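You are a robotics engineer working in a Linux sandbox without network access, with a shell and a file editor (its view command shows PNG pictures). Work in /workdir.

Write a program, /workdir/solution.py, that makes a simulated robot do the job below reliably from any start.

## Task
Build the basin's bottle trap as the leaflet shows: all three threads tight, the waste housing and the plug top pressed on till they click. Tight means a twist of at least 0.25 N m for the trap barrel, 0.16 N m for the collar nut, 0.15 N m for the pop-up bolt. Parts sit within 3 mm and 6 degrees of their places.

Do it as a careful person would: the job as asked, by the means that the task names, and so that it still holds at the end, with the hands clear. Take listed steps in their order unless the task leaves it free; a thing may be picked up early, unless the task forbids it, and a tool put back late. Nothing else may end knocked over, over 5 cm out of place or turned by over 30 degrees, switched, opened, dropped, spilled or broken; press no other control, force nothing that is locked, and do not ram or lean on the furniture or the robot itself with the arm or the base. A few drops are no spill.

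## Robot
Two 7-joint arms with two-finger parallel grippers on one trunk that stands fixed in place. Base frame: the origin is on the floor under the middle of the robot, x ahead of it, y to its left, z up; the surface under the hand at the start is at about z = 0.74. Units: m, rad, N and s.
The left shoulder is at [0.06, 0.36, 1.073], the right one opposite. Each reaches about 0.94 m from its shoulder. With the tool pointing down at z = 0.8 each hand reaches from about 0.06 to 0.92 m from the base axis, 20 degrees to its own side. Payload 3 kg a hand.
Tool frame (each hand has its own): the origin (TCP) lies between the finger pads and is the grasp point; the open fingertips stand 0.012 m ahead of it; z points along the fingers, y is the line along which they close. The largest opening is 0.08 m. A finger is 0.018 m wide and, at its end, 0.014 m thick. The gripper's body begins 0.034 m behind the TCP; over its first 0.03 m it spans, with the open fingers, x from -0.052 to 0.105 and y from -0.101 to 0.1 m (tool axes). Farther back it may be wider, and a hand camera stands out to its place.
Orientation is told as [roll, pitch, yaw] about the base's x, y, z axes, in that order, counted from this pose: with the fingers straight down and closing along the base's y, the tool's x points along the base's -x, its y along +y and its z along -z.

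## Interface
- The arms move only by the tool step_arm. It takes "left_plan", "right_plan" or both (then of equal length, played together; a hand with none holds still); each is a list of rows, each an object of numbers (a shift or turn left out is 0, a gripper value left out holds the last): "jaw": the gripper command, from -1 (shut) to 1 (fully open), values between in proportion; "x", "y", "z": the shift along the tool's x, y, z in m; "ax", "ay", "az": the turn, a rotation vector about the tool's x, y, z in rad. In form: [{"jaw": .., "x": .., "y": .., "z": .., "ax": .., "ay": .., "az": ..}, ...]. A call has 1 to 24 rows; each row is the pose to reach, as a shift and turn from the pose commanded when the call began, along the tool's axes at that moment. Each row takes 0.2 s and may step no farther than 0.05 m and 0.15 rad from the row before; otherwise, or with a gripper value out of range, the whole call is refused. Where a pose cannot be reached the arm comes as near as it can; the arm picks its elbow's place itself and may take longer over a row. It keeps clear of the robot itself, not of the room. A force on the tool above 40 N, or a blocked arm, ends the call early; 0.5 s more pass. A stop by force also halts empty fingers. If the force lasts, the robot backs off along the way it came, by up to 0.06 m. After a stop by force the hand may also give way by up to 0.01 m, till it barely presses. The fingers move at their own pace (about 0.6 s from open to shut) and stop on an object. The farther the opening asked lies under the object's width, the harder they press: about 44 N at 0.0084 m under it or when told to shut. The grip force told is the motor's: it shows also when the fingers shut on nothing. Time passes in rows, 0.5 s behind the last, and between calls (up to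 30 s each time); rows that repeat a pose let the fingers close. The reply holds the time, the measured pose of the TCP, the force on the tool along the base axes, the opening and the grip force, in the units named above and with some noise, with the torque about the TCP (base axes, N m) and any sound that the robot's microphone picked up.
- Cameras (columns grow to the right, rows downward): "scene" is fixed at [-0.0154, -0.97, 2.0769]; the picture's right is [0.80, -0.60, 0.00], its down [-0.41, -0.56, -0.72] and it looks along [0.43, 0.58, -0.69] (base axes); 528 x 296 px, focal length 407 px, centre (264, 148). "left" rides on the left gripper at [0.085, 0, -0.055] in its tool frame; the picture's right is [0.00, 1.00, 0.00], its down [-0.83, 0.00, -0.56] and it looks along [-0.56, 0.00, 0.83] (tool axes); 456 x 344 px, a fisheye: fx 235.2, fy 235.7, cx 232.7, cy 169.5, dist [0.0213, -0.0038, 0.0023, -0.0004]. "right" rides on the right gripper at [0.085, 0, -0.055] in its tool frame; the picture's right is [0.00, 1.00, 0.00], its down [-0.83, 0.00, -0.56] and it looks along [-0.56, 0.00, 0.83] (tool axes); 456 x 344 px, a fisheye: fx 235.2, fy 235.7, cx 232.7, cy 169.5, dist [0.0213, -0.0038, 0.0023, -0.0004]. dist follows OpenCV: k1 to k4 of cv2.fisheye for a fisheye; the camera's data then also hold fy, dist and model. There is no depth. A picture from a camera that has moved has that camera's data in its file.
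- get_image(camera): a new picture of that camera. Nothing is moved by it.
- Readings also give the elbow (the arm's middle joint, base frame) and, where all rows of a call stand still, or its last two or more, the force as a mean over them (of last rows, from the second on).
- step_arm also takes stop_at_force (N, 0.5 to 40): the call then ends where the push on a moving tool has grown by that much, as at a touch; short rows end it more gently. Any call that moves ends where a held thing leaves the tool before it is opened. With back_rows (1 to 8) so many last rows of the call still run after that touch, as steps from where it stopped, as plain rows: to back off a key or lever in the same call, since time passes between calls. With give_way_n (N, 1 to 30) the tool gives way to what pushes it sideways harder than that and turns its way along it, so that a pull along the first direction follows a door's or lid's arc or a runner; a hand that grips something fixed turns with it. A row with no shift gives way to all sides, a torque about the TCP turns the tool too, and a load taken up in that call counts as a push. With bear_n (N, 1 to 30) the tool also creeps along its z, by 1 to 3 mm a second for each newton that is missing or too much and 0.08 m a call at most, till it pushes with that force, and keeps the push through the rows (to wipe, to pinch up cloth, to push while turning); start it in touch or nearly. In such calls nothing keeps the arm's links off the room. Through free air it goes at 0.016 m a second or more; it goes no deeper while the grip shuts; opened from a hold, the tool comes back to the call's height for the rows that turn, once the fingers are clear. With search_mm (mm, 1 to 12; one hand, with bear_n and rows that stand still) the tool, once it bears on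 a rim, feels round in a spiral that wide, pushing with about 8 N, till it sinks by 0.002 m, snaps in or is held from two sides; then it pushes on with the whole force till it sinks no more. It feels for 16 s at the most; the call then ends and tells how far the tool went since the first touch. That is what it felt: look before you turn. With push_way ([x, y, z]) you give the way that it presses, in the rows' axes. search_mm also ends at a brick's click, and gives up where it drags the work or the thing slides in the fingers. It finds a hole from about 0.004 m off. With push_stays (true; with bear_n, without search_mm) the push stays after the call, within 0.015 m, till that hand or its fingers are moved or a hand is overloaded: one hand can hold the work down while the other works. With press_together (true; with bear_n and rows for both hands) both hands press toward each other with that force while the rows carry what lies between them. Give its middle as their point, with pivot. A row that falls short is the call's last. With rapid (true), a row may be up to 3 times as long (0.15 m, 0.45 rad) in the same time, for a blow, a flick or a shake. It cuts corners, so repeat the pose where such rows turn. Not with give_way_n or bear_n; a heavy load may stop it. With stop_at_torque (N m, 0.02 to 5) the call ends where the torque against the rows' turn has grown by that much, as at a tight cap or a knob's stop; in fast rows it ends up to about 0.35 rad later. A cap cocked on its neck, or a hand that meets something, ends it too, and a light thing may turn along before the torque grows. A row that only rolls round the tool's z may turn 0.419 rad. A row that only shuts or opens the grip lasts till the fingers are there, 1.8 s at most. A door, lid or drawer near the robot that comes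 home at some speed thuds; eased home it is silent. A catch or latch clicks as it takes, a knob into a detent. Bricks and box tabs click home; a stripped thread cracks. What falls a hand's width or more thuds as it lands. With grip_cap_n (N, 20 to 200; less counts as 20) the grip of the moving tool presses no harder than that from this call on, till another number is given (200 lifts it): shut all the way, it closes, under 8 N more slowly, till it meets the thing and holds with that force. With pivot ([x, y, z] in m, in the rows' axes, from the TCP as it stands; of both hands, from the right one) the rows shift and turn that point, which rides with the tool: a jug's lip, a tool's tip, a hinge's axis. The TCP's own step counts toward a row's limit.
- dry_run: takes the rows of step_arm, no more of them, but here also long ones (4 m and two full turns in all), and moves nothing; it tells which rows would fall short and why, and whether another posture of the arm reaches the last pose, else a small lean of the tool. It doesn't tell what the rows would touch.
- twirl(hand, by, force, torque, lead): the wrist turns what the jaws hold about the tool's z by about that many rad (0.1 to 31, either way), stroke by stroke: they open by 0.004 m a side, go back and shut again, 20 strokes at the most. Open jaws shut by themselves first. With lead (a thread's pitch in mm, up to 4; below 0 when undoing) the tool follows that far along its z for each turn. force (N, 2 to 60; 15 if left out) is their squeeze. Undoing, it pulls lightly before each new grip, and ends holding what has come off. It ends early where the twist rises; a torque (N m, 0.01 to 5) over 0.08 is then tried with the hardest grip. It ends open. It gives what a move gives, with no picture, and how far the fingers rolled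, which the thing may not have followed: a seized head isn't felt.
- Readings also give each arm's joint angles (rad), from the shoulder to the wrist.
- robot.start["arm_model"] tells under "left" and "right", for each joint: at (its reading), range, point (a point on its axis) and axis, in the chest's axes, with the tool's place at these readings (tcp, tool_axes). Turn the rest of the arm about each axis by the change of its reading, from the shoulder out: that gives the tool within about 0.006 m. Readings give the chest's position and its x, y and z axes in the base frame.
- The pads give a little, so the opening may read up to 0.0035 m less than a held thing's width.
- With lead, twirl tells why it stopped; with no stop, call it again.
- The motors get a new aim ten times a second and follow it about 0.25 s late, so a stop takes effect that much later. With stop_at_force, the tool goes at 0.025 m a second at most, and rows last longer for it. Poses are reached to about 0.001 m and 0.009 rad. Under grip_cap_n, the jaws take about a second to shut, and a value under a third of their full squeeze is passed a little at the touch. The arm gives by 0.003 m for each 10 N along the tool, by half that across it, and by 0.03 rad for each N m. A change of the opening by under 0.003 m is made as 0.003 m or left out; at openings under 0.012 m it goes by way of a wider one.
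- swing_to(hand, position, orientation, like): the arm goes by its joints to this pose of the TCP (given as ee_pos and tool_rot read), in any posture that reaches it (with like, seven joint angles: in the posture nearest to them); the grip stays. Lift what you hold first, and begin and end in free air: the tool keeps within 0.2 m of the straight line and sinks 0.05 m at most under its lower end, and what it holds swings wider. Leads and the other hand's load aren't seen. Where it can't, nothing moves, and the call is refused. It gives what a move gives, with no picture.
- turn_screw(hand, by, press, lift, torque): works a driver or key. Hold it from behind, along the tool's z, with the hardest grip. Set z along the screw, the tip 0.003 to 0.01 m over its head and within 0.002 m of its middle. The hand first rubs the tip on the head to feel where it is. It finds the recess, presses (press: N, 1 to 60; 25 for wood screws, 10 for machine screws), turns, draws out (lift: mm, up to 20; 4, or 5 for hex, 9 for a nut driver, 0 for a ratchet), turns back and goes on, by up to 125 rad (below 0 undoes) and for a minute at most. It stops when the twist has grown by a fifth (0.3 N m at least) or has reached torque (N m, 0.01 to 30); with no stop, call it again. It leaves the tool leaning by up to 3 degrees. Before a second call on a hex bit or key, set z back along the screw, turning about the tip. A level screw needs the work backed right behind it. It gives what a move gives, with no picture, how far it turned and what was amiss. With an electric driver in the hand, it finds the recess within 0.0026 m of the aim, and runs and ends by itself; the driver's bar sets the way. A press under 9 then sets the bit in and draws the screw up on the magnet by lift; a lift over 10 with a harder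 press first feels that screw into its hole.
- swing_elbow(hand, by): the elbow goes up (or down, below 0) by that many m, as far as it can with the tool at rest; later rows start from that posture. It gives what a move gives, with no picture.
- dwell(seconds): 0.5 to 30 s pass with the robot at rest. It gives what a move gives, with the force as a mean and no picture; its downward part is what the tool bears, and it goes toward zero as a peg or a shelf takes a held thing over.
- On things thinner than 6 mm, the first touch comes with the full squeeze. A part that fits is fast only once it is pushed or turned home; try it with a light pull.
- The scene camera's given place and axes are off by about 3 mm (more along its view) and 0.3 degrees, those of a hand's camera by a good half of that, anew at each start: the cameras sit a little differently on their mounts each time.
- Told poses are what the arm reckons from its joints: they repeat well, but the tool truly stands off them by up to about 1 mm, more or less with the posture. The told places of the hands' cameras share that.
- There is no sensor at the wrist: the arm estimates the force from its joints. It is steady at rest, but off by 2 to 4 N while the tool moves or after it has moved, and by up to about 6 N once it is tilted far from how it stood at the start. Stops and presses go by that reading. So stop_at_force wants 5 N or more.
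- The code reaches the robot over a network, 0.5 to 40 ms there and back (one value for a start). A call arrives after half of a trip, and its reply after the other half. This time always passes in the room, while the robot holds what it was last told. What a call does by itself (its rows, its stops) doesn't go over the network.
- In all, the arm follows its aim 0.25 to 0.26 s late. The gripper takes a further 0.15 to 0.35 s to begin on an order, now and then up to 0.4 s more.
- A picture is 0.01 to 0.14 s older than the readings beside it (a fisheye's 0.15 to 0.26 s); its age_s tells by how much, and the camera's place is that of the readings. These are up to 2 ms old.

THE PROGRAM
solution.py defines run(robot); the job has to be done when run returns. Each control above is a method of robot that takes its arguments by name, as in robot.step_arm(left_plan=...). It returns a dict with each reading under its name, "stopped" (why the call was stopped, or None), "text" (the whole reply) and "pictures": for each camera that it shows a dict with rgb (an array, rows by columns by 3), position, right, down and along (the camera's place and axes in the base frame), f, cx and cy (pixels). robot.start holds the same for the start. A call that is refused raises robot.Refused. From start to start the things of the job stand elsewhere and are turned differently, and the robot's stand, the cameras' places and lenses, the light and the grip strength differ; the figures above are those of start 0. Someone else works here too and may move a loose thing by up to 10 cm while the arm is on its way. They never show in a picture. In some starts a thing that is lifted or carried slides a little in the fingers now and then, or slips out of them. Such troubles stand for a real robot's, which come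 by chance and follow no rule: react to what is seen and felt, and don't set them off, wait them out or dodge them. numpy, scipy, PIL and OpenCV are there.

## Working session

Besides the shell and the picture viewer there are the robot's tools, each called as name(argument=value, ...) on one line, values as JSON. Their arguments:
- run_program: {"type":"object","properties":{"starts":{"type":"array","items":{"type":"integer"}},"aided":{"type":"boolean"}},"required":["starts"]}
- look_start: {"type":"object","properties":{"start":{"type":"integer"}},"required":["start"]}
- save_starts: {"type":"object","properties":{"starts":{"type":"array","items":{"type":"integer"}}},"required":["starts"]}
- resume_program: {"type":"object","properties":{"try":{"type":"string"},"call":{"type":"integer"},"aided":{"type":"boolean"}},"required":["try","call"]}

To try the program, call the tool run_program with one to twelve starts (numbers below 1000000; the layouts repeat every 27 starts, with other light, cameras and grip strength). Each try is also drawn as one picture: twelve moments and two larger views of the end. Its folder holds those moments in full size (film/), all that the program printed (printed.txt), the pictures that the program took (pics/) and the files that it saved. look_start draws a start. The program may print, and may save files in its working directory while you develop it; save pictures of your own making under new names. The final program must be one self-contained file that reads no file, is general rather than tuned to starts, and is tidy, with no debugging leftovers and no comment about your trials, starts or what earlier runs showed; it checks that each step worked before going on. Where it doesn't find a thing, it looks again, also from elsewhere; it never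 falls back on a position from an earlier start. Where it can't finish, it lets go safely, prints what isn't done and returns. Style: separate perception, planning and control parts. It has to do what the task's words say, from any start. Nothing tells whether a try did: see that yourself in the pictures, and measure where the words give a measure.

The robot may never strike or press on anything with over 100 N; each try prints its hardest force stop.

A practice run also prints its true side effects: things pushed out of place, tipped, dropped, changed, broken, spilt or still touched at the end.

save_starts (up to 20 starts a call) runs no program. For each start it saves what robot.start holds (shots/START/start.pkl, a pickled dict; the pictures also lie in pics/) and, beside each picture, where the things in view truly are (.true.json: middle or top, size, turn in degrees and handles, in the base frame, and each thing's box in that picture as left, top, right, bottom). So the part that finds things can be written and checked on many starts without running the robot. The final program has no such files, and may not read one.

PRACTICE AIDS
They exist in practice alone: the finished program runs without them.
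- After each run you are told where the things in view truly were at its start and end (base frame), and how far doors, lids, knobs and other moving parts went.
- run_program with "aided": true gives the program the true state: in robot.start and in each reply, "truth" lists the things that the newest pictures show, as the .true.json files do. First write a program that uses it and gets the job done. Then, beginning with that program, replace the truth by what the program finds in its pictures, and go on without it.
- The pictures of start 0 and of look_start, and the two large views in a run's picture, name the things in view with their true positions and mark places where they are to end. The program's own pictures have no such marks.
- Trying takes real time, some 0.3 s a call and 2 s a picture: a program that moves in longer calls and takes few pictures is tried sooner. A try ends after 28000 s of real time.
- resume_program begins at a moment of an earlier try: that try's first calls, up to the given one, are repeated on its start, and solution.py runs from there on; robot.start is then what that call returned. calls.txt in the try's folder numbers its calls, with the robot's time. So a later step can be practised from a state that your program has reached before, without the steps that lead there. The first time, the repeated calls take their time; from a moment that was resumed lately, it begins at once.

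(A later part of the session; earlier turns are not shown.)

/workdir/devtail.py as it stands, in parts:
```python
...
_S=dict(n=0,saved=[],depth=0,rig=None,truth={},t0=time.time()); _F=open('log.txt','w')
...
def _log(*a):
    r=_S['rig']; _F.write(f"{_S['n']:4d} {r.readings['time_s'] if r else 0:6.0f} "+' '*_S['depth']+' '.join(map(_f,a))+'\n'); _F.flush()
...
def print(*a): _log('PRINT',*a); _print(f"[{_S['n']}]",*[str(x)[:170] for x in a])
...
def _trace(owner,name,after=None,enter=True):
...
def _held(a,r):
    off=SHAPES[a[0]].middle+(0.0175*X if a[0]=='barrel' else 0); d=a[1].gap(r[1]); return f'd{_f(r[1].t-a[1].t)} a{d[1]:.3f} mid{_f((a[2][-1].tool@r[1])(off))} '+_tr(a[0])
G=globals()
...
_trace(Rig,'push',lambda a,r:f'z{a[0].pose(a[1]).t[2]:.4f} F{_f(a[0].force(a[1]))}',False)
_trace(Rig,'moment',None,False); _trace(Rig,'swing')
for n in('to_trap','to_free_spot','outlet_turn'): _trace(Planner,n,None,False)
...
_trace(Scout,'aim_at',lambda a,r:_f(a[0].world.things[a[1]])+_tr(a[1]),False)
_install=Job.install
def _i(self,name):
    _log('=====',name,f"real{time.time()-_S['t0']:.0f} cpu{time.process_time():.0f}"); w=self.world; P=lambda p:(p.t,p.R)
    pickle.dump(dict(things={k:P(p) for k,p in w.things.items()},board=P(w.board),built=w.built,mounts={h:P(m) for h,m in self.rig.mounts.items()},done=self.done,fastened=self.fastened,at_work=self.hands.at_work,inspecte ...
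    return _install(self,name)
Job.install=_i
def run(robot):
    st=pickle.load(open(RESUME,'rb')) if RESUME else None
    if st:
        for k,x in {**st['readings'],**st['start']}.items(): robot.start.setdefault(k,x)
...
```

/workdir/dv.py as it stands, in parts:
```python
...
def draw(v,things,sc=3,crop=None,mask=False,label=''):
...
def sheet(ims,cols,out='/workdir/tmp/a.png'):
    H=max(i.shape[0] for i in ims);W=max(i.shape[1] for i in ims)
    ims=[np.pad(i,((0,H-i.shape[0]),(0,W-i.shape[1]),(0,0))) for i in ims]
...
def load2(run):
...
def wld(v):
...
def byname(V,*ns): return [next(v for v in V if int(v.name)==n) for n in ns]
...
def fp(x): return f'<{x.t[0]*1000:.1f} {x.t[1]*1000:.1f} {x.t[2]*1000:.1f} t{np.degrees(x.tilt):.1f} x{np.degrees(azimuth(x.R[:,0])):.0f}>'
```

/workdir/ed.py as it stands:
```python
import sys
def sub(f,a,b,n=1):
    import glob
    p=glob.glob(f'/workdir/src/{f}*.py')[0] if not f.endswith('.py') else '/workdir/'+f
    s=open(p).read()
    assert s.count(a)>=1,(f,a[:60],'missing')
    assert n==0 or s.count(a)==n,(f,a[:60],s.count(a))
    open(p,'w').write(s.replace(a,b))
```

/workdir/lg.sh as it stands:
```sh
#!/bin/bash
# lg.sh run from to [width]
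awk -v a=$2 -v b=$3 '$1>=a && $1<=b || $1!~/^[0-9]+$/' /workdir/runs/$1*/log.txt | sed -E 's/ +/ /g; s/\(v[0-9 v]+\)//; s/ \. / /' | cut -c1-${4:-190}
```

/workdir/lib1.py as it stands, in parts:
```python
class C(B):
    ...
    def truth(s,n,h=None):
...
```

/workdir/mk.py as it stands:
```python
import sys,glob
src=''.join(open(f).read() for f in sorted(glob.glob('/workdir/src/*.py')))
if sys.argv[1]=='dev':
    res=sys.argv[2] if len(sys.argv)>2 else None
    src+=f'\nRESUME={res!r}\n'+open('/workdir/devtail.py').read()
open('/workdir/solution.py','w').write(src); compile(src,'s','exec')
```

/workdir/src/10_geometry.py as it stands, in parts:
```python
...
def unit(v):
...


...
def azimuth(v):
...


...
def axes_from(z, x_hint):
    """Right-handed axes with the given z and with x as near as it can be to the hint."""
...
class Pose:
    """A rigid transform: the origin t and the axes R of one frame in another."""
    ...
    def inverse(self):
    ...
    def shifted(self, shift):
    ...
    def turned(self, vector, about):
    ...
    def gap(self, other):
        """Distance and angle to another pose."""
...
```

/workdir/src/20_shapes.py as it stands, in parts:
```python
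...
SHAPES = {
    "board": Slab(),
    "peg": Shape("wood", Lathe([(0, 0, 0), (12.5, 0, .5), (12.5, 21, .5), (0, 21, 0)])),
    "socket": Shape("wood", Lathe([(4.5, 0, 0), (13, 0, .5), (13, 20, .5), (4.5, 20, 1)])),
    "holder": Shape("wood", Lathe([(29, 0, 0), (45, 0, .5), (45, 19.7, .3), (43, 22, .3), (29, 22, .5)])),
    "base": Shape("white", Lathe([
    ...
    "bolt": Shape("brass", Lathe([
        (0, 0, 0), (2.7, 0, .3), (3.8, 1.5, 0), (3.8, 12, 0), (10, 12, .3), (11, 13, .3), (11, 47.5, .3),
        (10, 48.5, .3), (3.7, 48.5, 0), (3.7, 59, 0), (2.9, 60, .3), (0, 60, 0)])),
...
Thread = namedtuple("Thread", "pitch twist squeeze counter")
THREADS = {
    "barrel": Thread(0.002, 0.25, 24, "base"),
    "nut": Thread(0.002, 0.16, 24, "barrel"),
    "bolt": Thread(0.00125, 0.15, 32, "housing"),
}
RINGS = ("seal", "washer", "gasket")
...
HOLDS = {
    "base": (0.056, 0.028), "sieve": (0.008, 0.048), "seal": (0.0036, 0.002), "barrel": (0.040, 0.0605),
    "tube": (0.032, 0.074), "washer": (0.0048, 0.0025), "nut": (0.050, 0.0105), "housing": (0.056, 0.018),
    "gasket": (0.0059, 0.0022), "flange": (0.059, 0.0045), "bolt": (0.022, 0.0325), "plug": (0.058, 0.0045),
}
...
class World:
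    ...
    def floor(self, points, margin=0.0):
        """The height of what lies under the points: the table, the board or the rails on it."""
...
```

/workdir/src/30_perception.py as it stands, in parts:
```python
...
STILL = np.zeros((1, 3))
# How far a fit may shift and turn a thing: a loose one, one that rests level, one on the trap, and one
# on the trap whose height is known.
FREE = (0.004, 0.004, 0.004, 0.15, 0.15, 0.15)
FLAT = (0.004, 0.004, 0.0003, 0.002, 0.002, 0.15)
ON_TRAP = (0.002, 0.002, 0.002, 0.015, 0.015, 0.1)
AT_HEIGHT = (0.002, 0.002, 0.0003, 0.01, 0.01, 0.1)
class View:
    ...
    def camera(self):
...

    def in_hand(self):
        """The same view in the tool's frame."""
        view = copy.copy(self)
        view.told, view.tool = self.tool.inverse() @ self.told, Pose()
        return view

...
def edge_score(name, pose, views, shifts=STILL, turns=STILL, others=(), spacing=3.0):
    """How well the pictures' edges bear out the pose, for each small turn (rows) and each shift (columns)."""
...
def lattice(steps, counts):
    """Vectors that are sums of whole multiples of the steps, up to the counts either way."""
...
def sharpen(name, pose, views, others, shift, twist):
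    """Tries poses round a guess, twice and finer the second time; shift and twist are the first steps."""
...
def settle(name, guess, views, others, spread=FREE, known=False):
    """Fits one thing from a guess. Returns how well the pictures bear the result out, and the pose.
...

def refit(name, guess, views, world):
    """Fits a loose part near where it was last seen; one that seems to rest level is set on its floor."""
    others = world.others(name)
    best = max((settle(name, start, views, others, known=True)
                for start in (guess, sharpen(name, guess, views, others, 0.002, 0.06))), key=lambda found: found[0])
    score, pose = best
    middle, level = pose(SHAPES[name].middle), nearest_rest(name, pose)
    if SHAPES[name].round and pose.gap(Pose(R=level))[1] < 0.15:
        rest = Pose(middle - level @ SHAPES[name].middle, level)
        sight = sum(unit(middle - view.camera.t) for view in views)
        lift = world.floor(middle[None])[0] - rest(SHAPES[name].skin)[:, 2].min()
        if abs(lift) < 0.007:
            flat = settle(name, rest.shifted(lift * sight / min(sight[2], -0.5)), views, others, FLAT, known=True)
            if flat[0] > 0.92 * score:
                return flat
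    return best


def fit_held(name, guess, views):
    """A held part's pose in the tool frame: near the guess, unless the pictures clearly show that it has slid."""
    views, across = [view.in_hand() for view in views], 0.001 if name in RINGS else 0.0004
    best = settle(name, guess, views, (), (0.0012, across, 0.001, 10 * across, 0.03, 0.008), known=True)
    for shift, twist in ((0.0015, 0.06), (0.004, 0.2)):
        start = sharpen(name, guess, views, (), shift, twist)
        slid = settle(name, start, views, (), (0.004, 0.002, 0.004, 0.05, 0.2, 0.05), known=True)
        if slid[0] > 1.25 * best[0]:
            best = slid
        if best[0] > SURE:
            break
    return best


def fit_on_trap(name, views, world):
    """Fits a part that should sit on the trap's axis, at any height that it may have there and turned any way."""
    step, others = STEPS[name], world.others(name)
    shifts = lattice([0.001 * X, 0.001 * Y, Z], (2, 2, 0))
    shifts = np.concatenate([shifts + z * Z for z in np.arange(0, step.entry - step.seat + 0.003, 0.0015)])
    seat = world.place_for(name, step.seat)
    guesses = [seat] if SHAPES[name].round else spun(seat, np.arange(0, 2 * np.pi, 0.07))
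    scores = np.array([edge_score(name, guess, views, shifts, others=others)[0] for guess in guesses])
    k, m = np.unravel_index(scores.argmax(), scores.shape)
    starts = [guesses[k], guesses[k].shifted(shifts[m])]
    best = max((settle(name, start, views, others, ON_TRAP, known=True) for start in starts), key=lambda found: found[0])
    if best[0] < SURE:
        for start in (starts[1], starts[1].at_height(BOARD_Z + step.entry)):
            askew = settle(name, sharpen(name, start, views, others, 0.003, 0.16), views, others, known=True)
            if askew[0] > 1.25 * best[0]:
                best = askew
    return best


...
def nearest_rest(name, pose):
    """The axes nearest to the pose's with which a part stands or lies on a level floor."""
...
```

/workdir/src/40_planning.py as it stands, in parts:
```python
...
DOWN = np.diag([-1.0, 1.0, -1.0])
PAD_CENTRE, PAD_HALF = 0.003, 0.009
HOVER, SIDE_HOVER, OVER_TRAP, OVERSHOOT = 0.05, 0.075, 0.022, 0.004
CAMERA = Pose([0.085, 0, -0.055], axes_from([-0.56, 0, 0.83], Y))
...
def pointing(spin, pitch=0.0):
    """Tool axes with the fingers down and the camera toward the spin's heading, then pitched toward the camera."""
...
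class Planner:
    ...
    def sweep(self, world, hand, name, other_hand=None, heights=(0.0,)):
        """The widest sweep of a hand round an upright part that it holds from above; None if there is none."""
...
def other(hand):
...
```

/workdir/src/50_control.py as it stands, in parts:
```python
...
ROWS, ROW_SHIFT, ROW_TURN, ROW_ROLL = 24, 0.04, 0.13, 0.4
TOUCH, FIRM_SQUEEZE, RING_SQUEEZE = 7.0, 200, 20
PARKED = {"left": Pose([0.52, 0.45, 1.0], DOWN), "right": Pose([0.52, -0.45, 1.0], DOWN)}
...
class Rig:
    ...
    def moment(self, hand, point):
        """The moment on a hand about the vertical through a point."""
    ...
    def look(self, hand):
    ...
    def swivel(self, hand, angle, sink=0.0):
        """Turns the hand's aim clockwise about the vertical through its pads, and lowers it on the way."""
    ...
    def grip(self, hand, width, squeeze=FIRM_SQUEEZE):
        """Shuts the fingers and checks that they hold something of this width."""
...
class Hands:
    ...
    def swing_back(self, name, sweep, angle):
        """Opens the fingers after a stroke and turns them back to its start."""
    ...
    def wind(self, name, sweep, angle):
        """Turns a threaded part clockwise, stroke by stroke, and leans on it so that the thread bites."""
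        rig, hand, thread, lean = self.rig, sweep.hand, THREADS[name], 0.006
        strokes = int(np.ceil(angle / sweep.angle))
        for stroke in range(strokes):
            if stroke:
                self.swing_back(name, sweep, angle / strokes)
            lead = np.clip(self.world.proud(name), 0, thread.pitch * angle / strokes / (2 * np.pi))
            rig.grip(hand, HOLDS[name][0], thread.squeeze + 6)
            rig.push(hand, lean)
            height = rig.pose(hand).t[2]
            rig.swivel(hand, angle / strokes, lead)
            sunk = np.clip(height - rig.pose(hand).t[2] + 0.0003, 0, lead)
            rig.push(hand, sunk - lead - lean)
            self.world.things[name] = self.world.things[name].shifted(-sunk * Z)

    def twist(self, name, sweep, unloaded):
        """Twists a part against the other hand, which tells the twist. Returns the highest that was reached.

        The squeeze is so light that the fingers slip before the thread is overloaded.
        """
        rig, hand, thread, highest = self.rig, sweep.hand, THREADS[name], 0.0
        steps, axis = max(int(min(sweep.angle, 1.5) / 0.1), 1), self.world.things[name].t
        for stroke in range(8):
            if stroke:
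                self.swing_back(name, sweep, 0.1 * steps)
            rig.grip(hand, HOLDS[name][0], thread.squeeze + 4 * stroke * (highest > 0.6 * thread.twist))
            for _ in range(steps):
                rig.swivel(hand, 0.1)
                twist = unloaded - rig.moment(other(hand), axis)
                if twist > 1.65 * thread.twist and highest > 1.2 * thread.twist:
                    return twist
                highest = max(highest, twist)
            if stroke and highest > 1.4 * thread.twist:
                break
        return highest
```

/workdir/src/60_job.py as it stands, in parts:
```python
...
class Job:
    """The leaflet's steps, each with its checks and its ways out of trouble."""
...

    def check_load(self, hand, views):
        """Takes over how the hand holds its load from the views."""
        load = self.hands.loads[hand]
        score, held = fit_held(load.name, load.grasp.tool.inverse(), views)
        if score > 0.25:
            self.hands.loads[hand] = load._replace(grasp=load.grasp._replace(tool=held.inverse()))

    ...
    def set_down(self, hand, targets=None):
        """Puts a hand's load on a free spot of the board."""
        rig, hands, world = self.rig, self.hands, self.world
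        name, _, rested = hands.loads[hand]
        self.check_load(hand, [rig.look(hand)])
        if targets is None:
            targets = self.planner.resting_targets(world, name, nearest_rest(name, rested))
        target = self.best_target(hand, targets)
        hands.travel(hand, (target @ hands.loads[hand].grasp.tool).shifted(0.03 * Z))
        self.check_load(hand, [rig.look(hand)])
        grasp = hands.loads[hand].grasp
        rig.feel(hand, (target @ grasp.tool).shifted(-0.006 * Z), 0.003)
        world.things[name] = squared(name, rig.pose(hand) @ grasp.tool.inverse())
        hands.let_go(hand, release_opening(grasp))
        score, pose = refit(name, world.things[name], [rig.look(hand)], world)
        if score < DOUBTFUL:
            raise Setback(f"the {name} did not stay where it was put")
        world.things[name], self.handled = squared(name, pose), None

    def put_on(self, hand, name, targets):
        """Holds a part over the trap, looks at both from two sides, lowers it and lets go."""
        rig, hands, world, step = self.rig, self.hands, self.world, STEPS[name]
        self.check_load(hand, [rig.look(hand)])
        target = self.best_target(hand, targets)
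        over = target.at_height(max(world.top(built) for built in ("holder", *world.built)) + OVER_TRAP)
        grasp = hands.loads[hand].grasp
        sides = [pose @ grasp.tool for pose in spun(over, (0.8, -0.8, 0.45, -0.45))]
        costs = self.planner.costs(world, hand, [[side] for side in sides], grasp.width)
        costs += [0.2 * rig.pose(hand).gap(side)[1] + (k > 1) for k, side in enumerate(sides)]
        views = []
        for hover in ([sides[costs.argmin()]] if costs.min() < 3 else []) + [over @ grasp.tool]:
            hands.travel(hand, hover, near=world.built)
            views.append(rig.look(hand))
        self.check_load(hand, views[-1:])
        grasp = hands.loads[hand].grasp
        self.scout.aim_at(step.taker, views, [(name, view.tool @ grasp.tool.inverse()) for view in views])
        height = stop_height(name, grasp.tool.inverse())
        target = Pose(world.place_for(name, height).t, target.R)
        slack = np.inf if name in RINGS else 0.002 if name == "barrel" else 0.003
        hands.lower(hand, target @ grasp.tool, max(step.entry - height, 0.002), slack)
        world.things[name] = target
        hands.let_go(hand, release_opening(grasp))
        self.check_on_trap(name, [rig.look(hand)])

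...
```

View /workdir/runs/035_start7/film.png

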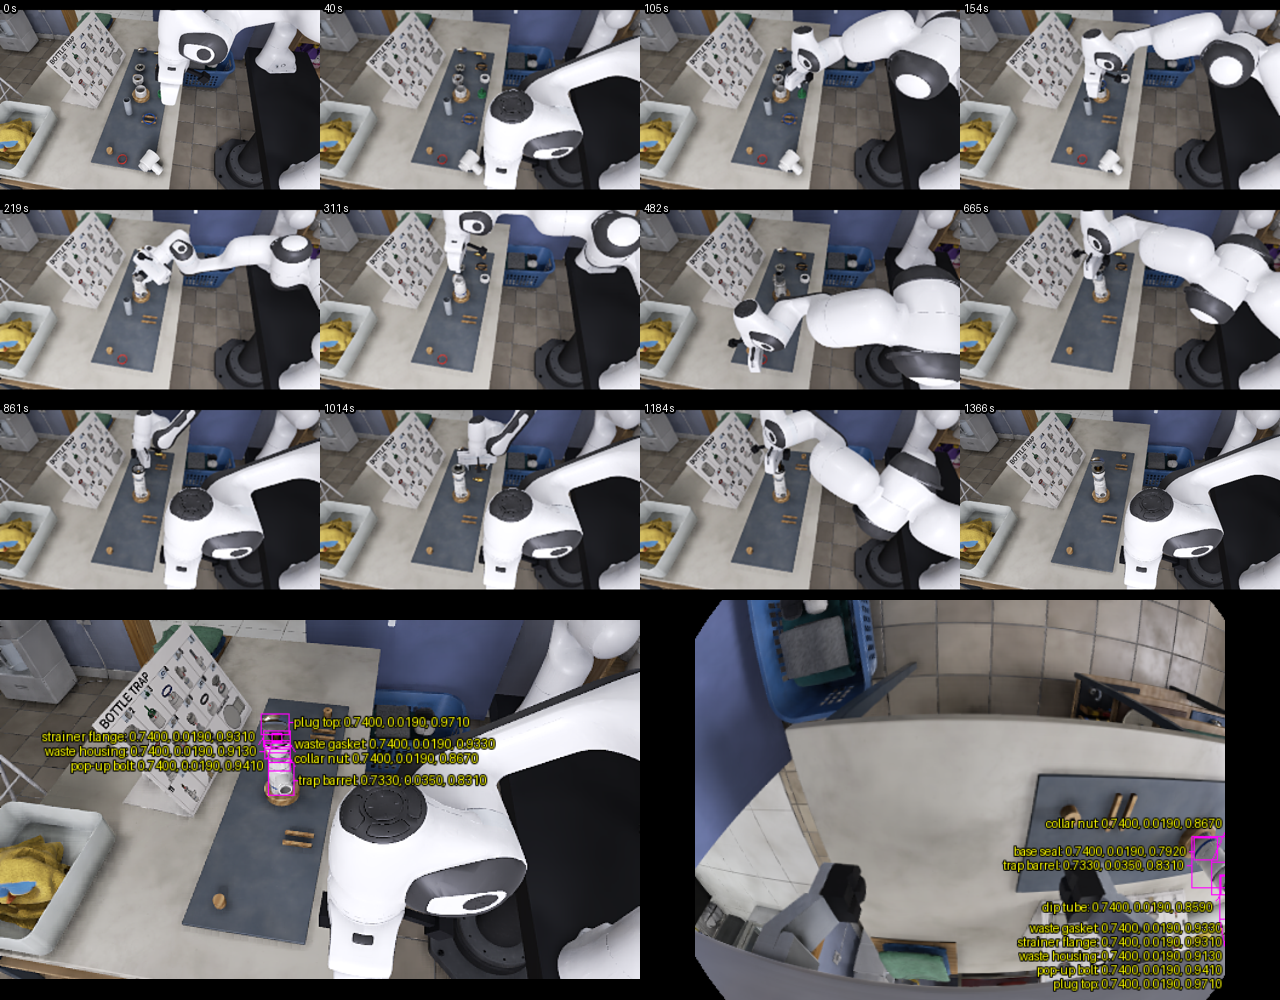

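```bash
cd /workdir && M() { sed -E 's/moment (right|left) \[[^]]*\] ->/M/' | awk '/ M /{printf "%s ",$4; next} {print}'; }; ./lg.sh 035 150 226 150| grep -v ' search ' | grep -v -e TEXT -e travel -e ' feel'  -e look_at -e refit | M | cut -c1-200; echo ......; ./lg.sh 035 500 918 150| grep -v ' search ' | grep -v -e TEXT -e travel -e ' feel' -e ' push' -e look_at -e refit -e grip -e fit_held -e inspect -e _leave -e ' take' -e put_on -e let_go | M | cut -c1-220
```

```text
 150 225 fit_on_trap barrel  -> (0.5515 <740.1 20.3 799.4 t0.3 x117>) mid[0.7321, 0.0356, 0.8355] TRUTH [0.732, 0.035, 0.837] t0 y120.0 cpu5
 150 225 turn_part barrel 15.79
 155 238 aim_at barrel  -> True <740.4 20.4 799.4 t0.5 x121>TRUTH [0.732, 0.035, 0.837] t0 y120.0 
 160 244 wind barrel (0.4654 left <0.0 0.0 72.5 t180.0 x-127> 4.32) 15.79
 161 246 grip left 0.04 30 -> None w0.0394 f29.0 
 162 247 push left 0.006 -> None z0.8720 F[-1.1, 1.4, 9.9] 
 164 251 push left -0.006 -> None z0.8711 F[0.4, -1.2, 0.2] 
 169 258 grip left 0.04 30 -> None w0.0396 f29.2 
 170 259 push left 0.006 -> None z0.8701 F[-0.4, -1.5, 10.7] 
 172 263 push left -0.006157 -> None z0.8694 F[-0.4, -1.9, 0.8] 
 177 270 grip left 0.04 30 -> None w0.0396 f29.1 
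 178 271 push left 0.006 -> None z0.8690 F[-1.0, -1.1, 9.4] 
 180 275 push left -0.006 -> None z0.8677 F[0.2, 0.1, 0.1] 
 184 282 grip left 0.04 30 -> None w0.0394 f29.1 
 185 283 push left 0.006 -> None z0.8676 F[-1.3, 1.0, 11.1] 
 187 287 push left -0.006 -> None z0.8668 F[0.4, -3.0, 0.5] 
 197 299 fit_on_trap barrel  -> (0.6216 <740.5 20.2 795.1 t0.6 x-63>) mid[0.7481, 0.0044, 0.8311] TRUTH [0.747, 0.005, 0.832] t0 y-66.0 cpu5
 197 299 tighten barrel
 197 299 outlet_turn barrel -> 0 cpu6
 197 299 _leave left
 199 315 swing left <520.0 450.0 1000.0 t180.0 x180> [-0.0248, -0.1433, -0.1672, 2.43, -0.0316, 0.8529, -0.1697]
 208 331 aim_at barrel  -> True <740.5 20.1 794.9 t0.7 x-63>TRUTH [0.747, 0.005, 0.832] t0 y-66.0 
 213 338 grip left 0.04 -> None w0.0394 f29.0 
 214 340 hold_trap barrel (2.799 right G<-3.0 -5.2 22.7 t97.0 x60>w0.056 0.065 (1.094 left <0.0 0.0 72.5 t180.0 x113> 1.833))
 215 340 aim_at base  -> True <739.0 20.1 812.9 t0.5 x0>TRUTH [0.74, 0.02, 0.841] t0 y-94.0 
 220 348 grip right 0.056 200 -> None w0.055 f29.2 
-0.05399  221 349 twist barrel (1.094 left <0.0 0.0 72.5 t180.0 x113> 1.833) -0.05399
 222 350 grip left 0.04 24 -> None w0.0394 f28.9 
-0.103 -0.1612 -0.1247 0.03725 
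......
 512 761 aim_at tube  ((housing <738.9 19.1 931.7 t0.9 x-45>) (housing <739.9 19.1 930.6 t1.2 x-0>)) -> True <740.1 19.4 810.0 t0.6 x-0>TRUTH [0.74, 0
 512 761 lower right <740.1 19.0 923.2 t172.7 x-105> 0.015 0.003
 522 777 fit_on_trap housing  -> (0.6195 <738.8 19.1 892.9 t0.4 x0>) mid[0.7387, 0.0193, 0.9139] TRUTH [0.74, 0.019, 0.914] t0 y81.0 
 522 777 press_on housing 34 ()
 526 781 aim_at housing  -> True <738.9 19.1 892.8 t0.6 x0>TRUTH [0.74, 0.019, 0.914] t0 y81.0 
 526 781 press right <738.8 19.4 946.8 t180.0 x-30> 34 True
 541 800 fit_on_trap housing  -> (0.6403 <739.4 19.2 891.6 t0.3 x0>) mid[0.7393, 0.0193, 0.9126] TRUTH [0.74, 0.019, 0.913] t0 y81.0 
 541 800 ===== gasket real1298 cpu59
 541 800 to_trap gasket () -> Carry(0.0 right G<6.7 -25.1 14.2 t180.0 x-165>w0.0059) 
 561 826 aim_at housing  ((gasket <740.3 19.2 957.1 t0.2 x-76>) (gasket <739.5 18.3 955.2 t0.1 x-30>)) -> True <739.6 19.1 892.0 t0.3 x0>TRUTH [0.74, 
 561 826 lower right <733.0 -6.1 946.1 t179.4 x165> 0.002475 inf
 574 846 fit_on_trap gasket  -> (0.662 <739.0 19.6 929.2 t1.2 x0>) mid[0.739, 0.0196, 0.9322] TRUTH [0.74, 0.02, 0.933] t0 y-118.0 
 574 846 ===== flange real1357 cpu62
 574 846 to_trap flange () -> Carry(0.3 right G<-0.4 -0.2 17.6 t172.0 x-150>w0.059) 
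 596 876 aim_at housing  ((flange <740.4 19.0 958.6 t0.3 x-45>) (flange <738.7 19.4 958.3 t0.4 x-1>)) -> True <739.4 20.0 891.9 t0.1 x0>TRUTH [0.74, 0
 596 876 lower right <738.9 18.5 940.2 t171.8 x-150> 0.012 0.003
 618 906 fit_on_trap flange  -> (0.6982 <738.8 19.2 921.6 t0.5 x-0>) mid[0.7389, 0.0192, 0.9311] TRUTH [0.74, 0.019, 0.931] t0 y176.0 
 618 906 ===== bolt real1470 cpu66
 627 919 thread_ripple <732.9 -308.5 760.3 t92.5 x-175> v78 -> 1.823 
 627 919 thread_ripple <673.3 -314.7 757.7 t87.5 x-174> v78 -> 0.117 
 627 919 to_trap bolt () -> None 
 627 919 move_aside bolt
 627 919 to_free_spot bolt () -> Carry(0.0 right G<3.0 -0.0 21.0 t90.0 x-0>w0.022) 
 639 936 set_down right [96]
 652 965 to_trap bolt () -> Carry(2.5 left G<6.5 -0.0 41.5 t90.0 x180>w0.022) 
 655 972 swing right <520.0 -450.0 1000.0 t180.0 x180> [-0.0413, -0.1429, -0.1505, 2.4303, -0.0283, 0.8528, -0.1717]
 660 979 PRINT While fitting the bolt: the bolt rests otherwise than was thought
 660 979 recover
 660 979 find bolt [0.6758, -0.1006, 0.7525]
 667 986 ===== bolt real1570 cpu77
 672 1000 PRINT No view from there: the left hand has no free way
 680 1015 thread_ripple <700.9 -97.9 758.3 t91.3 x-176> v89 -> 2.502 
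 680 1015 thread_ripple <641.1 -102.4 756.9 t88.7 x-176> v89 -> 0.1148 
 680 1015 to_trap bolt ((left <655.8 -101.3 762.6 t175.1 x-177>)) -> Carry(1.9 right G<3.0 -0.0 41.5 t90.0 x180>w0.022) 
 692 1032 PRINT While fitting the bolt: something is in the fingers' way
 692 1032 recover
 694 1034 find bolt [0.6747, -0.0998, 0.753]
 701 1041 ===== bolt real1634 cpu89
 711 1056 thread_ripple <699.9 -98.6 756.5 t88.5 x4> v96 -> 2.474 
 711 1056 thread_ripple <640.0 -102.7 758.1 t91.5 x4> v96 -> 0.09654 
 711 1056 to_trap bolt ((left <655.8 -101.3 762.6 t175.1 x-177>) (right <659.5 -101.0 761.8 t180.0 x-176>)) -> Carry(2.1 left G<5.9 -0.0 45.7 t115.0 x
 734 1085 aim_at flange  ((bolt <739.5 19.1 962.9 t1.6 x121>) (bolt <738.4 18.6 963.3 t1.3 x75>)) -> True <740.3 19.5 922.0 t0.5 x-0>TRUTH [0.74, 0.01
 734 1085 lower left <741.7 23.5 964.3 t117.5 x-105> 0.007 0.003
 743 1098 fit_on_trap bolt  -> (0.5208 <739.7 16.9 917.2 t0.5 x-0>) mid[0.7397, 0.0167, 0.9472] TRUTH [0.739, 0.017, 0.948] t2 y109.0 
 743 1098 turn_part bolt 37.07
 747 1102 aim_at bolt  -> True <739.9 16.7 918.0 t0.5 x-0>TRUTH [0.739, 0.017, 0.948] t2 y109.0 
 750 1106 wind bolt (0.4661 left <0.0 0.0 44.5 t180.0 x-127> 4.32) 37.07
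 826 1217 fit_on_trap barrel  -> (0.5533 <740.8 19.0 794.1 t0.1 x114>) mid[0.7337, 0.035, 0.8302] TRUTH [0.733, 0.035, 0.831] t0 y114.0 cpu5
 826 1217 fit_on_trap bolt  -> (0.5069 <740.7 18.8 911.5 t0.2 x0>) mid[0.7408, 0.0187, 0.9415] TRUTH [0.74, 0.018, 0.941] t0 y144.0 
 826 1217 tighten bolt
 826 1217 outlet_turn bolt -> 0 cpu7
 835 1252 aim_at bolt  -> True <740.1 18.2 911.0 t0.3 x0>TRUTH [0.74, 0.018, 0.941] t0 y144.0 
 839 1257 hold_trap bolt (3.881 left G<-1.6 5.8 25.7 t87.0 x105>w0.056 0 (3.83 right <0.2 -0.1 45.1 t176.0 x-30> 1.571))
 840 1257 aim_at housing  -> True <741.0 19.6 891.9 t0.2 x-0>TRUTH [0.74, 0.018, 0.913] t0 y59.0 
-0.2575  846 1266 twist bolt (3.83 right <0.2 -0.1 45.1 t176.0 x-30> 1.571) -0.2575
-0.4531 -0.4956 -0.4539 -0.5161  851 1272 release_trap bolt right (3.881 left G<-1.6 5.8 25.7 t87.0 x105>w0.056 0 (3.83 right <0.2 -0.1 45.1 t176.0 x-30> 1.571))
 855 1278 PRINT The bolt is tight with a twist of 0.26 N m
 858 1283 swing left <520.0 450.0 1000.0 t180.0 x180> [-0.0248, -0.1433, -0.1672, 2.43, -0.0316, 0.8529, -0.1697]
 863 1292 fit_on_trap bolt  -> (0.4977 <739.9 19.2 910.2 t0.2 x0>) mid[0.7399, 0.0191, 0.9402] TRUTH [0.74, 0.019, 0.941] t0 y122.0 
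 863 1292 ===== plug real2128 cpu110
 863 1292 to_trap plug () -> Carry(0.2 right G<-0.2 -0.4 17.6 t172.0 x-120>w0.058) 
 883 1318 aim_at bolt  ((plug <739.2 18.7 991.3 t0.4 x1>) (plug <740.0 18.4 992.7 t0.1 x-45>)) -> True <739.4 18.8 910.9 t0.2 x-0>TRUTH [0.74, 0.019, 
 883 1318 lower right <738.7 17.7 983.2 t176.2 x-165> 0.01 0.003
 893 1330 fit_on_trap plug  -> (0.7241 <738.6 19.2 961.1 t0.9 x-0>) mid[0.7386, 0.0194, 0.9716] TRUTH [0.74, 0.019, 0.972] t0 y143.0 
 893 1330 press_on plug 34 ()
 899 1341 aim_at plug  -> True <740.5 18.6 961.1 t0.9 x0>TRUTH [0.74, 0.019, 0.972] t0 y143.0 
 899 1341 press left <740.5 18.9 994.1 t180.0 x180> 34 True
 914 1360 fit_on_trap plug  -> (0.7342 <740.3 18.4 959.7 t0.1 x0>) mid[0.7403, 0.0184, 0.9702] TRUTH [0.74, 0.019, 0.971] t0 y143.0 
 918 1366 PRINT The trap is built
```

```bash
cd /workdir && ./lg.sh 035 639 725 190| grep  -e refit -e feel -e PRINT -e search -e fit_held -e TEXT | cut -c1-200; ./lg.sh 035 0 918 200 | grep -c TEXT; ./lg.sh 035 0 918 200 | grep TEXT | cut -c1-150 | awk 'NR%6==1'
```

```text
 640 936 fit_held bolt <21.0 0.0 3.0 t90.0 x-63>  -> (0.393 <21.0 0.2 3.1 t89.8 x-180>) d[0.0, 0.0002, 0.0001] a0.003 mid[0.7041, -0.3113, 0.7885] TRUTH [0.704, -0.311, 0.789] t90 y95.0 
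 647 957 fit_held bolt <21.0 0.2 3.1 t89.8 x-180>  -> (0.4193 <15.4 0.1 7.0 t91.9 x0>) d[-0.0056, -0.0001, 0.0039] a0.037 mid[0.6598, -0.1011, 0.7863] TRUTH [0.665, -0.101, 0.789] t90 y94.0 
 649 961 feel right <680.0 -100.1 759.2 t178.1 x4> 0.003 -> 0.00317 at<680.5 -100.3 762.3 t178.0 x4> F[-4.2, 1.1, 4.7] 
 652 965 refit bolt <696.1 -99.4 755.8 t90.1 x-176>  -> (0.5626 <697.6 -98.7 759.7 t94.9 x-177>) mid[0.6678, -0.1005, 0.7571] TRUTH [0.672, -0.1, 0.759] t90 y94.0 
 660 979 refit bolt <697.6 -98.7 759.7 t94.9 x-177>  -> (0.6649 <705.7 -98.5 753.3 t91.7 x-176>) mid[0.6758, -0.1006, 0.7525] TRUTH [0.672, -0.1, 0.759] t90 y94.0 
 660 979 PRINT While fitting the bolt: the bolt rests otherwise than was thought
 667 986 search bolt  [0.5458, -0.2306] [0.8058, 0.0294] -> (0.649 <701.5 -98.5 756.9 t89.4 x154>) mid[0.6715, -0.1006, 0.7572] TRUTH [0.672, -0.1, 0.759] t90 y94.0 
 672 1000 PRINT No view from there: the left hand has no free way
 676 1008 refit bolt <701.5 -98.5 756.9 t89.4 x4>  -> (0.6036 <700.9 -98.3 758.8 t90.0 x31>) mid[0.671, -0.1003, 0.7588] TRUTH [0.672, -0.1, 0.759] t90 y94.0 
 684 1022 refit bolt <700.9 -98.3 758.8 t90.0 x4>  -> (0.6649 <703.8 -97.8 753.4 t91.1 x-176>) mid[0.6739, -0.0999, 0.7528] TRUTH [0.672, -0.1, 0.759] t90 y94.0 
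 687 1024 refit bolt <703.8 -97.8 753.4 t91.1 x-176>  -> (0.6502 <704.6 -97.8 753.9 t91.7 x-176>) mid[0.6747, -0.0998, 0.753] TRUTH [0.672, -0.1, 0.759] t90 y94.0 
 692 1032 feel right <663.1 -100.6 755.7 t178.3 x-176> -> 0.005028 at<663.6 -100.4 760.7 t178.3 x-176> F[-2.4, 1.6, 0.3] 
 692 1032 PRINT While fitting the bolt: something is in the fingers' way
 701 1041 search bolt  [0.5447, -0.2298] [0.8047, 0.0302] -> (0.5802 <639.8 -102.5 759.5 t91.0 x-176>) mid[0.6697, -0.1005, 0.759] TRUTH [0.672, -0.1, 0.759] t90 y94.0 
 707 1047 refit bolt <639.8 -102.5 759.5 t91.0 x4>  -> (0.5347 <638.9 -102.1 758.6 t90.0 x57>) mid[0.6688, -0.1, 0.7585] TRUTH [0.672, -0.1, 0.759] t90 y94.0 
 707 1047 search bolt  [0.6447, -0.1255] [0.6947, -0.0755] -> (0.5625 <699.8 -97.3 757.7 t89.6 x-130>) mid[0.6698, -0.0996, 0.7579] TRUTH [0.672, -0.1, 0.759] t90 y94.0 
 717 1064 refit bolt <699.8 -97.3 757.7 t89.6 x4>  -> (0.6607 <706.2 -97.4 754.6 t89.5 x4>) mid[0.6763, -0.0998, 0.7549] TRUTH [0.672, -0.1, 0.759] t90 y94.0 
 720 1066 refit bolt <706.2 -97.4 754.6 t89.5 x4>  -> (0.6618 <704.4 -97.6 757.2 t90.4 x-175>) mid[0.6745, -0.0999, 0.757] TRUTH [0.672, -0.1, 0.759] t90 y94.0 
 724 1072 feel left <658.7 -101.1 762.8 t154.6 x-176> -> 0.0003384 at<659.0 -101.3 762.8 t154.5 x-175> F[0.2, -0.6, 0.9] 
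2
 534 792 TEXT heard: snap
```

```bash
cd /workdir && cat > tmp/t1.py <<'EOF'
exec(open('/workdir/dv.py').read())
V=load2('035'); ims=[]
for v in byname(V,640,647,660,684,734,743):
    t=v.raw['bolt']; T=v.truth['bolt']
    if v.name in('734','743'): T=Pose(np.array(t['centre'])-0.03*Z)
    print(v.name,t['centre'],t['yaw'],t['tilt'])
    ims.append(draw(v,{},4,(T(SHAPES['bolt'].middle),70)));ims.append(draw(v,{'bolt':T},4,(T(SHAPES['bolt'].middle),70)))
sheet([cv2.resize(i,None,fx=.7,fy=.7,interpolation=cv2.INTER_AREA) for i in ims],4)
EOF
python tmp/t1.py
```

```text
640 [0.704, -0.311, 0.789] 95.0 90
647 [0.665, -0.101, 0.789] 94.0 90
660 [0.672, -0.1, 0.759] 94.0 90
684 [0.672, -0.1, 0.759] 94.0 90
734 [0.738, 0.02, 0.997] 109.0 1
743 [0.739, 0.017, 0.948] 109.0 2
```

View /workdir/tmp/a.png

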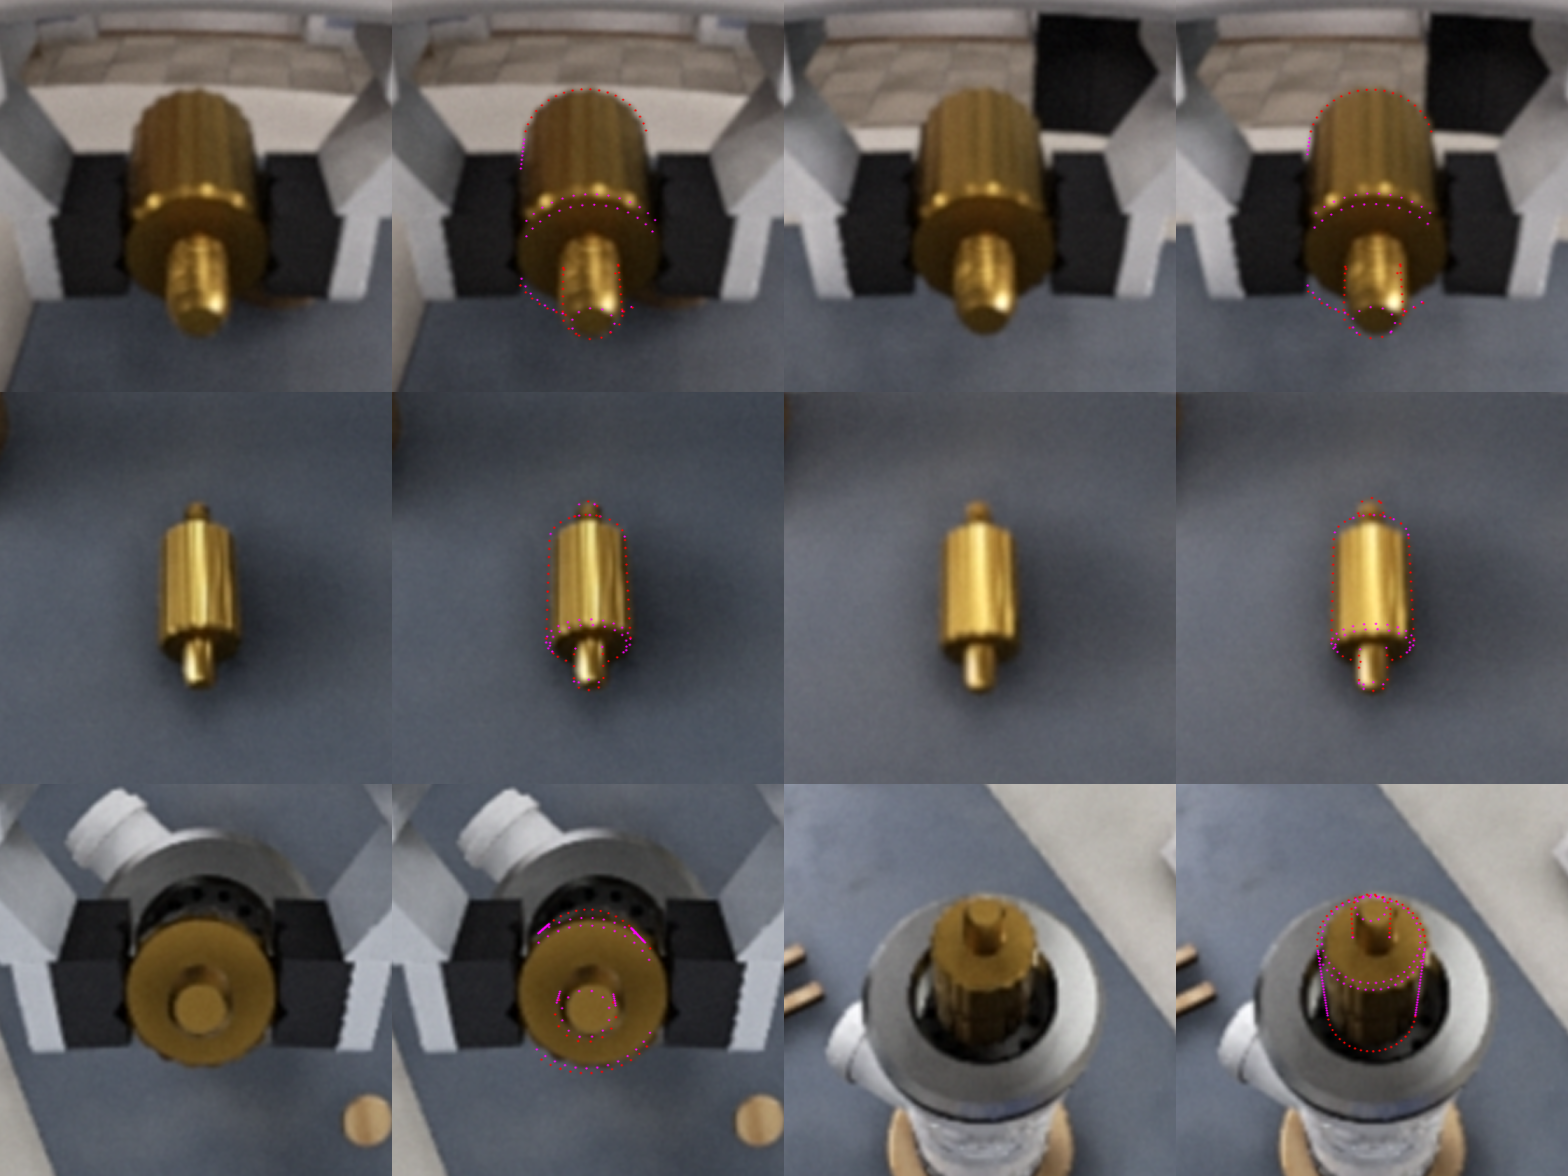

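```bash
cd /workdir && python - <<'EOF'
from ed import sub
def rep(f,a,b,new):
    s=open(f).read(); i=s.index(a); j=s.index(b,i) if b else len(s); open(f,'w').write(s[:i]+new+s[j:])
P='src/30_perception.py'
rep(P,'def refit(','def fit_on_trap','''def refit(name, guess, views, world):
    """Fits a loose part near where it was last seen, and sets it on its floor if the pictures allow that."""
    shape, others = SHAPES[name], world.others(name)
    starts = (guess, sharpen(name, guess, views, others, 0.002, 0.06))
    score, pose = max((settle(name, start, views, others, known=True) for start in starts), key=lambda found: found[0])
    middle, level = pose(shape.middle), nearest_rest(name, pose)
    sight = sum(unit(middle - view.camera.t) for view in views)
    choices = [(level, FLAT)] * int(shape.round and pose.gap(Pose(R=level))[1] < 0.2) + [(pose.R, GROUNDED)]
    for R, spread in choices:
        rest = Pose(middle - R @ shape.middle, R)
        lift = (world.floor(rest(shape.skin), -0.002) - rest(shape.skin)[:, 2]).max()
        if -0.006 < lift < 0.012:
            found = settle(name, rest.shifted(lift * sight / min(sight[2], -0.5)), views, others, spread, known=True)
            if found[0] > (0.75 if lift > 0.002 else 0.9) * score:
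                return found
    return score, pose


def fit_held(name, guess, view):
    """A held part's pose in the tool frame: near the guess, unless the picture clearly shows that it has slid.

    Between the pads it can only slide downward and swing about them.
    """
    downward = -view.tool.R[2] * (1, 0, 1)
    pads = Pose(PAD_CENTRE * Z, axes_from(downward, np.cross(Y, downward)))
    views, guess = [view.seen_from(view.tool @ pads)], pads.inverse() @ guess
    across = 0.001 if name in RINGS else 0.0004
    best = settle(name, guess, views, (), (0.0007, across, 0.0007, 10 * across, 0.03, 0.008), known=True)
    if best[0] < 0.7:
        shifts = lattice([0.001 * X, 0.001 * Z], (2, 12)) + 0.008 * Z
        swung = [guess.turned(angle * Y, 0 * Z) for angle in np.arange(-0.9, 0.91, 0.05)]
        scores = np.array([edge_score(name, pose, views, shifts)[0] for pose in swung])
        k, m = np.unravel_index(scores.argmax(), scores.shape)
        spread = (0.0005, across, 0.002, 10 * across, 0.05, 0.008)
        slid = settle(name, swung[k].shifted(shifts[m]), views, (), spread, known=True)
        if slid[0] > 1.2 * best[0]:
            best = slid
    return best[0], pads @ best[1]


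''')
sub('30','''    def in_hand(self):
        """The same view in the tool's frame."""
        view = copy.copy(self)
        view.told, view.tool = self.tool.inverse() @ self.told, Pose()
''','''    def seen_from(self, frame):
        """The same view in another frame."""
        view = copy.copy(self)
        view.told, view.tool = frame.inverse() @ self.told, frame.inverse() @ self.tool
''')
sub('30','''FLAT = (0.004, 0.004, 0.0003, 0.002, 0.002, 0.15)
''','''GROUNDED = (0.004, 0.004, 0.0002, 0.05, 0.05, 0.15)
FLAT = (0.004, 0.004, 0.0002, 0.002, 0.002, 0.15)
''')
sub('30','''# How far a fit may shift and turn a thing: a loose one, one that rests level, one on the trap, and one
# on the trap whose height is known.''','''# How far a fit may shift and turn a thing: a loose one, one on its floor, one that rests level there,
# one on the trap, and one on the trap whose height is known.''')
sub('20','''        (0, 0, 0), (2.7, 0, .3), (3.8, 1.5, 0), (3.8, 12, 0), (10, 12, .3), (11, 13, .3), (11, 47.5, .3),''','''        (0, 0, 0), (2.7, 0, .3), (3.8, 1.5, 0), (3.8, 12, 0), (10, 12, .3), (10.8, 13, .3), (10.8, 47.5, .3),''')
sub('40','PAD_CENTRE, PAD_HALF = 0.003, 0.009\n','')
sub('10','SPINS =','PAD_CENTRE, PAD_HALF = 0.003, 0.009\nSPINS =')
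sub('60','''    def check_load(self, hand, views):
        """Takes over how the hand holds its load from the views."""''','''    def check_load(self, hand, view):
        """Takes over how the hand holds its load from the view."""''')
sub('60','load.grasp.tool.inverse(), views)','load.grasp.tool.inverse(), view)')
sub('60','self.check_load(hand, [rig.look(hand)])','self.check_load(hand, rig.look(hand))',3)
sub('60','views[-1:]','views[-1]')
sub('devtail.py','a[2][-1].tool@','a[2].tool@')
rep('src/50_control.py','    def twist(',None,'''    def twist(self, name, sweep, unloaded):
        """Twists a part against the other hand till that has told a high twist for a good while; returns the twist.

        The squeeze is so light that the fingers slip before the thread is overloaded.
        """
        rig, hand, thread, twists = self.rig, sweep.hand, THREADS[name], []
        steps, axis = max(int(min(sweep.angle, 1.8) / TWIST_STEP), 1), self.world.things[name].t
        for stroke in range(int(12 / (steps * TWIST_STEP)) + 1):
            if stroke:
                self.swing_back(name, sweep, steps * TWIST_STEP)
            rig.grip(hand, HOLDS[name][0], thread.squeeze)
            for _ in range(steps):
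                rig.swivel(hand, TWIST_STEP)
                twists.append(unloaded - rig.moment(other(hand), axis))
                if len(twists) >= 10 and np.percentile(twists[-10:], 25) > 1.3 * thread.twist:
                    return np.median(twists[-10:])
        return np.median(twists[-10:])
''')
sub('50','TOUCH, FIRM_SQUEEZE','TWIST_STEP = 0.14\nTOUCH, FIRM_SQUEEZE')
sub('20','Thread(0.002, 0.25, 24, "base")','Thread(0.002, 0.25, 28, "base")')
sub('50','thread.squeeze + 6','30')
sub('devtail.py',"_trace(Rig,'moment',None,False)","_trace(Rig,'moment',lambda a,r:f\"top{a[0].readings[other(a[1])+'_wrist_torque'][2]:.2f} yaw{azimuth(a[0].pose(a[1]).R[:,1]):.3f}\",False)")
sub('devtail.py','''def _i(self,name):
    _log('=====',name,f"real{time.time()-_S['t0']:.0f} cpu{time.process_time():.0f}"); w=self.world; P=lambda p:(p.t,p.R)
''','''def _i(self,name):
    _log('=====',name,f"real{time.time()-_S['t0']:.0f} cpu{time.process_time():.0f}"); _dump(self); return _install(self,name)
_tighten=Job.tighten
def _t(self,name): _dump(self); return _tighten(self,name)
Job.tighten=_t
def _dump(self):
    w=self.world; P=lambda p:(p.t,p.R)
''')
sub('devtail.py','''    return _install(self,name)
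Job.install''','''Job.install''')
EOF
cat > err.py <<'EOF'
import sys,glob,re,numpy as np,collections
thr=float(sys.argv[2]) if len(sys.argv)>2 else 2.5
runs=[f for r in sys.argv[1].split(',') for a,b in [(r.split('-')*2)[:2]] for k in range(int(a),int(b)+1) for f in glob.glob(f'/workdir/runs/{k:03d}_*/log.txt')]
E=collections.defaultdict(list)
for f in runs:
    for l in open(f):
        m=re.match(r'\s*(\d+)\s+\d+\s+(\w+) (\w+).*-> \(([\d.e-]+) .*mid\[(.*?)\] TRUTH \[(.*?)\] t(\d+)',l)
        if m:
            d=(np.array(eval(m[5]))-np.array(eval(m[6])))*1000; E[m[2],m[3]].append((*d,float(m[4])))
            if np.linalg.norm(d)>thr*(1.8 if m[2]=='search' else 1): print(f.split('/')[3],m[1],m[2],m[3],m[4],np.round(d,1),'t'+m[7])
if len(sys.argv)>3:
    for k,v in sorted(E.items()): v=np.array(v); print(*k,len(v),np.round(np.median(v[:,:3],0),1),np.round(np.percentile(np.linalg.norm(v[:,:3],axis=1),90),1),'score',np.round(np.percentile(v[:,3],[0,50]),2))
EOF
cat > tmp/t1.py <<'EOF'
exec(open('/workdir/dv.py').read())
V=load2('035')
for ns in((652,),(660,),(684,),(684,687),(717,)):
    vs=byname(V,*ns); w=wld(vs[-1]); s,p=refit('bolt',w.things['bolt'],vs,w); print(ns,round(s,2),np.round(p(SHAPES['bolt'].middle),4),vs[-1].raw['bolt']['centre'],fp(p))
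v=byname(V,647)[0]; g=Pose([0.003,0,.021],pointing(0,np.pi/2)).inverse()
for R in (pointing(0,np.pi/2),pointing(np.pi,-np.pi/2),pointing(np.pi,np.pi/2),pointing(0,-np.pi/2)):
    g=Pose([0.003,0,.021],R).inverse(); t=time.time(); s,p=fit_held('bolt',g,v); print(fp(g),round(s,2),fp(p),time.time()-t)
EOF
python tmp/t1.py; python mk.py dev
```

```text
(652,) 0.5 [ 0.6685 -0.1005  0.7585] [0.672, -0.1, 0.759] <698.4 -98.6 758.5 t90.0 x-43>
(660,) 0.58 [ 0.671  -0.1008  0.7585] [0.672, -0.1, 0.759] <700.9 -98.6 758.5 t90.0 x93>
(684,) 0.58 [ 0.6697 -0.1001  0.7585] [0.672, -0.1, 0.759] <699.6 -98.0 758.5 t90.0 x95>
(684, 687) 0.54 [ 0.6709 -0.1     0.7585] [0.672, -0.1, 0.759] <700.8 -97.9 758.5 t90.0 x94>
(717,) 0.62 [ 0.6716 -0.1002  0.7585] [0.672, -0.1, 0.759] <701.5 -98.1 758.5 t90.0 x-32>
<-21.0 0.0 -3.0 t90.0 x-63> 0.19 <-19.9 0.0 33.9 t134.3 x-0> 0.1649799346923828
<21.0 -0.0 -3.0 t90.0 x104> 0.38 <19.1 0.0 2.8 t88.8 x-0> 0.12052106857299805
<-21.0 -0.0 3.0 t90.0 x104> 0.21 <-16.6 0.1 33.1 t135.6 x180> 0.11879992485046387
<21.0 0.0 3.0 t90.0 x-63> 0.34 <21.0 -0.0 3.0 t90.1 x0> 0.12197518348693848
```

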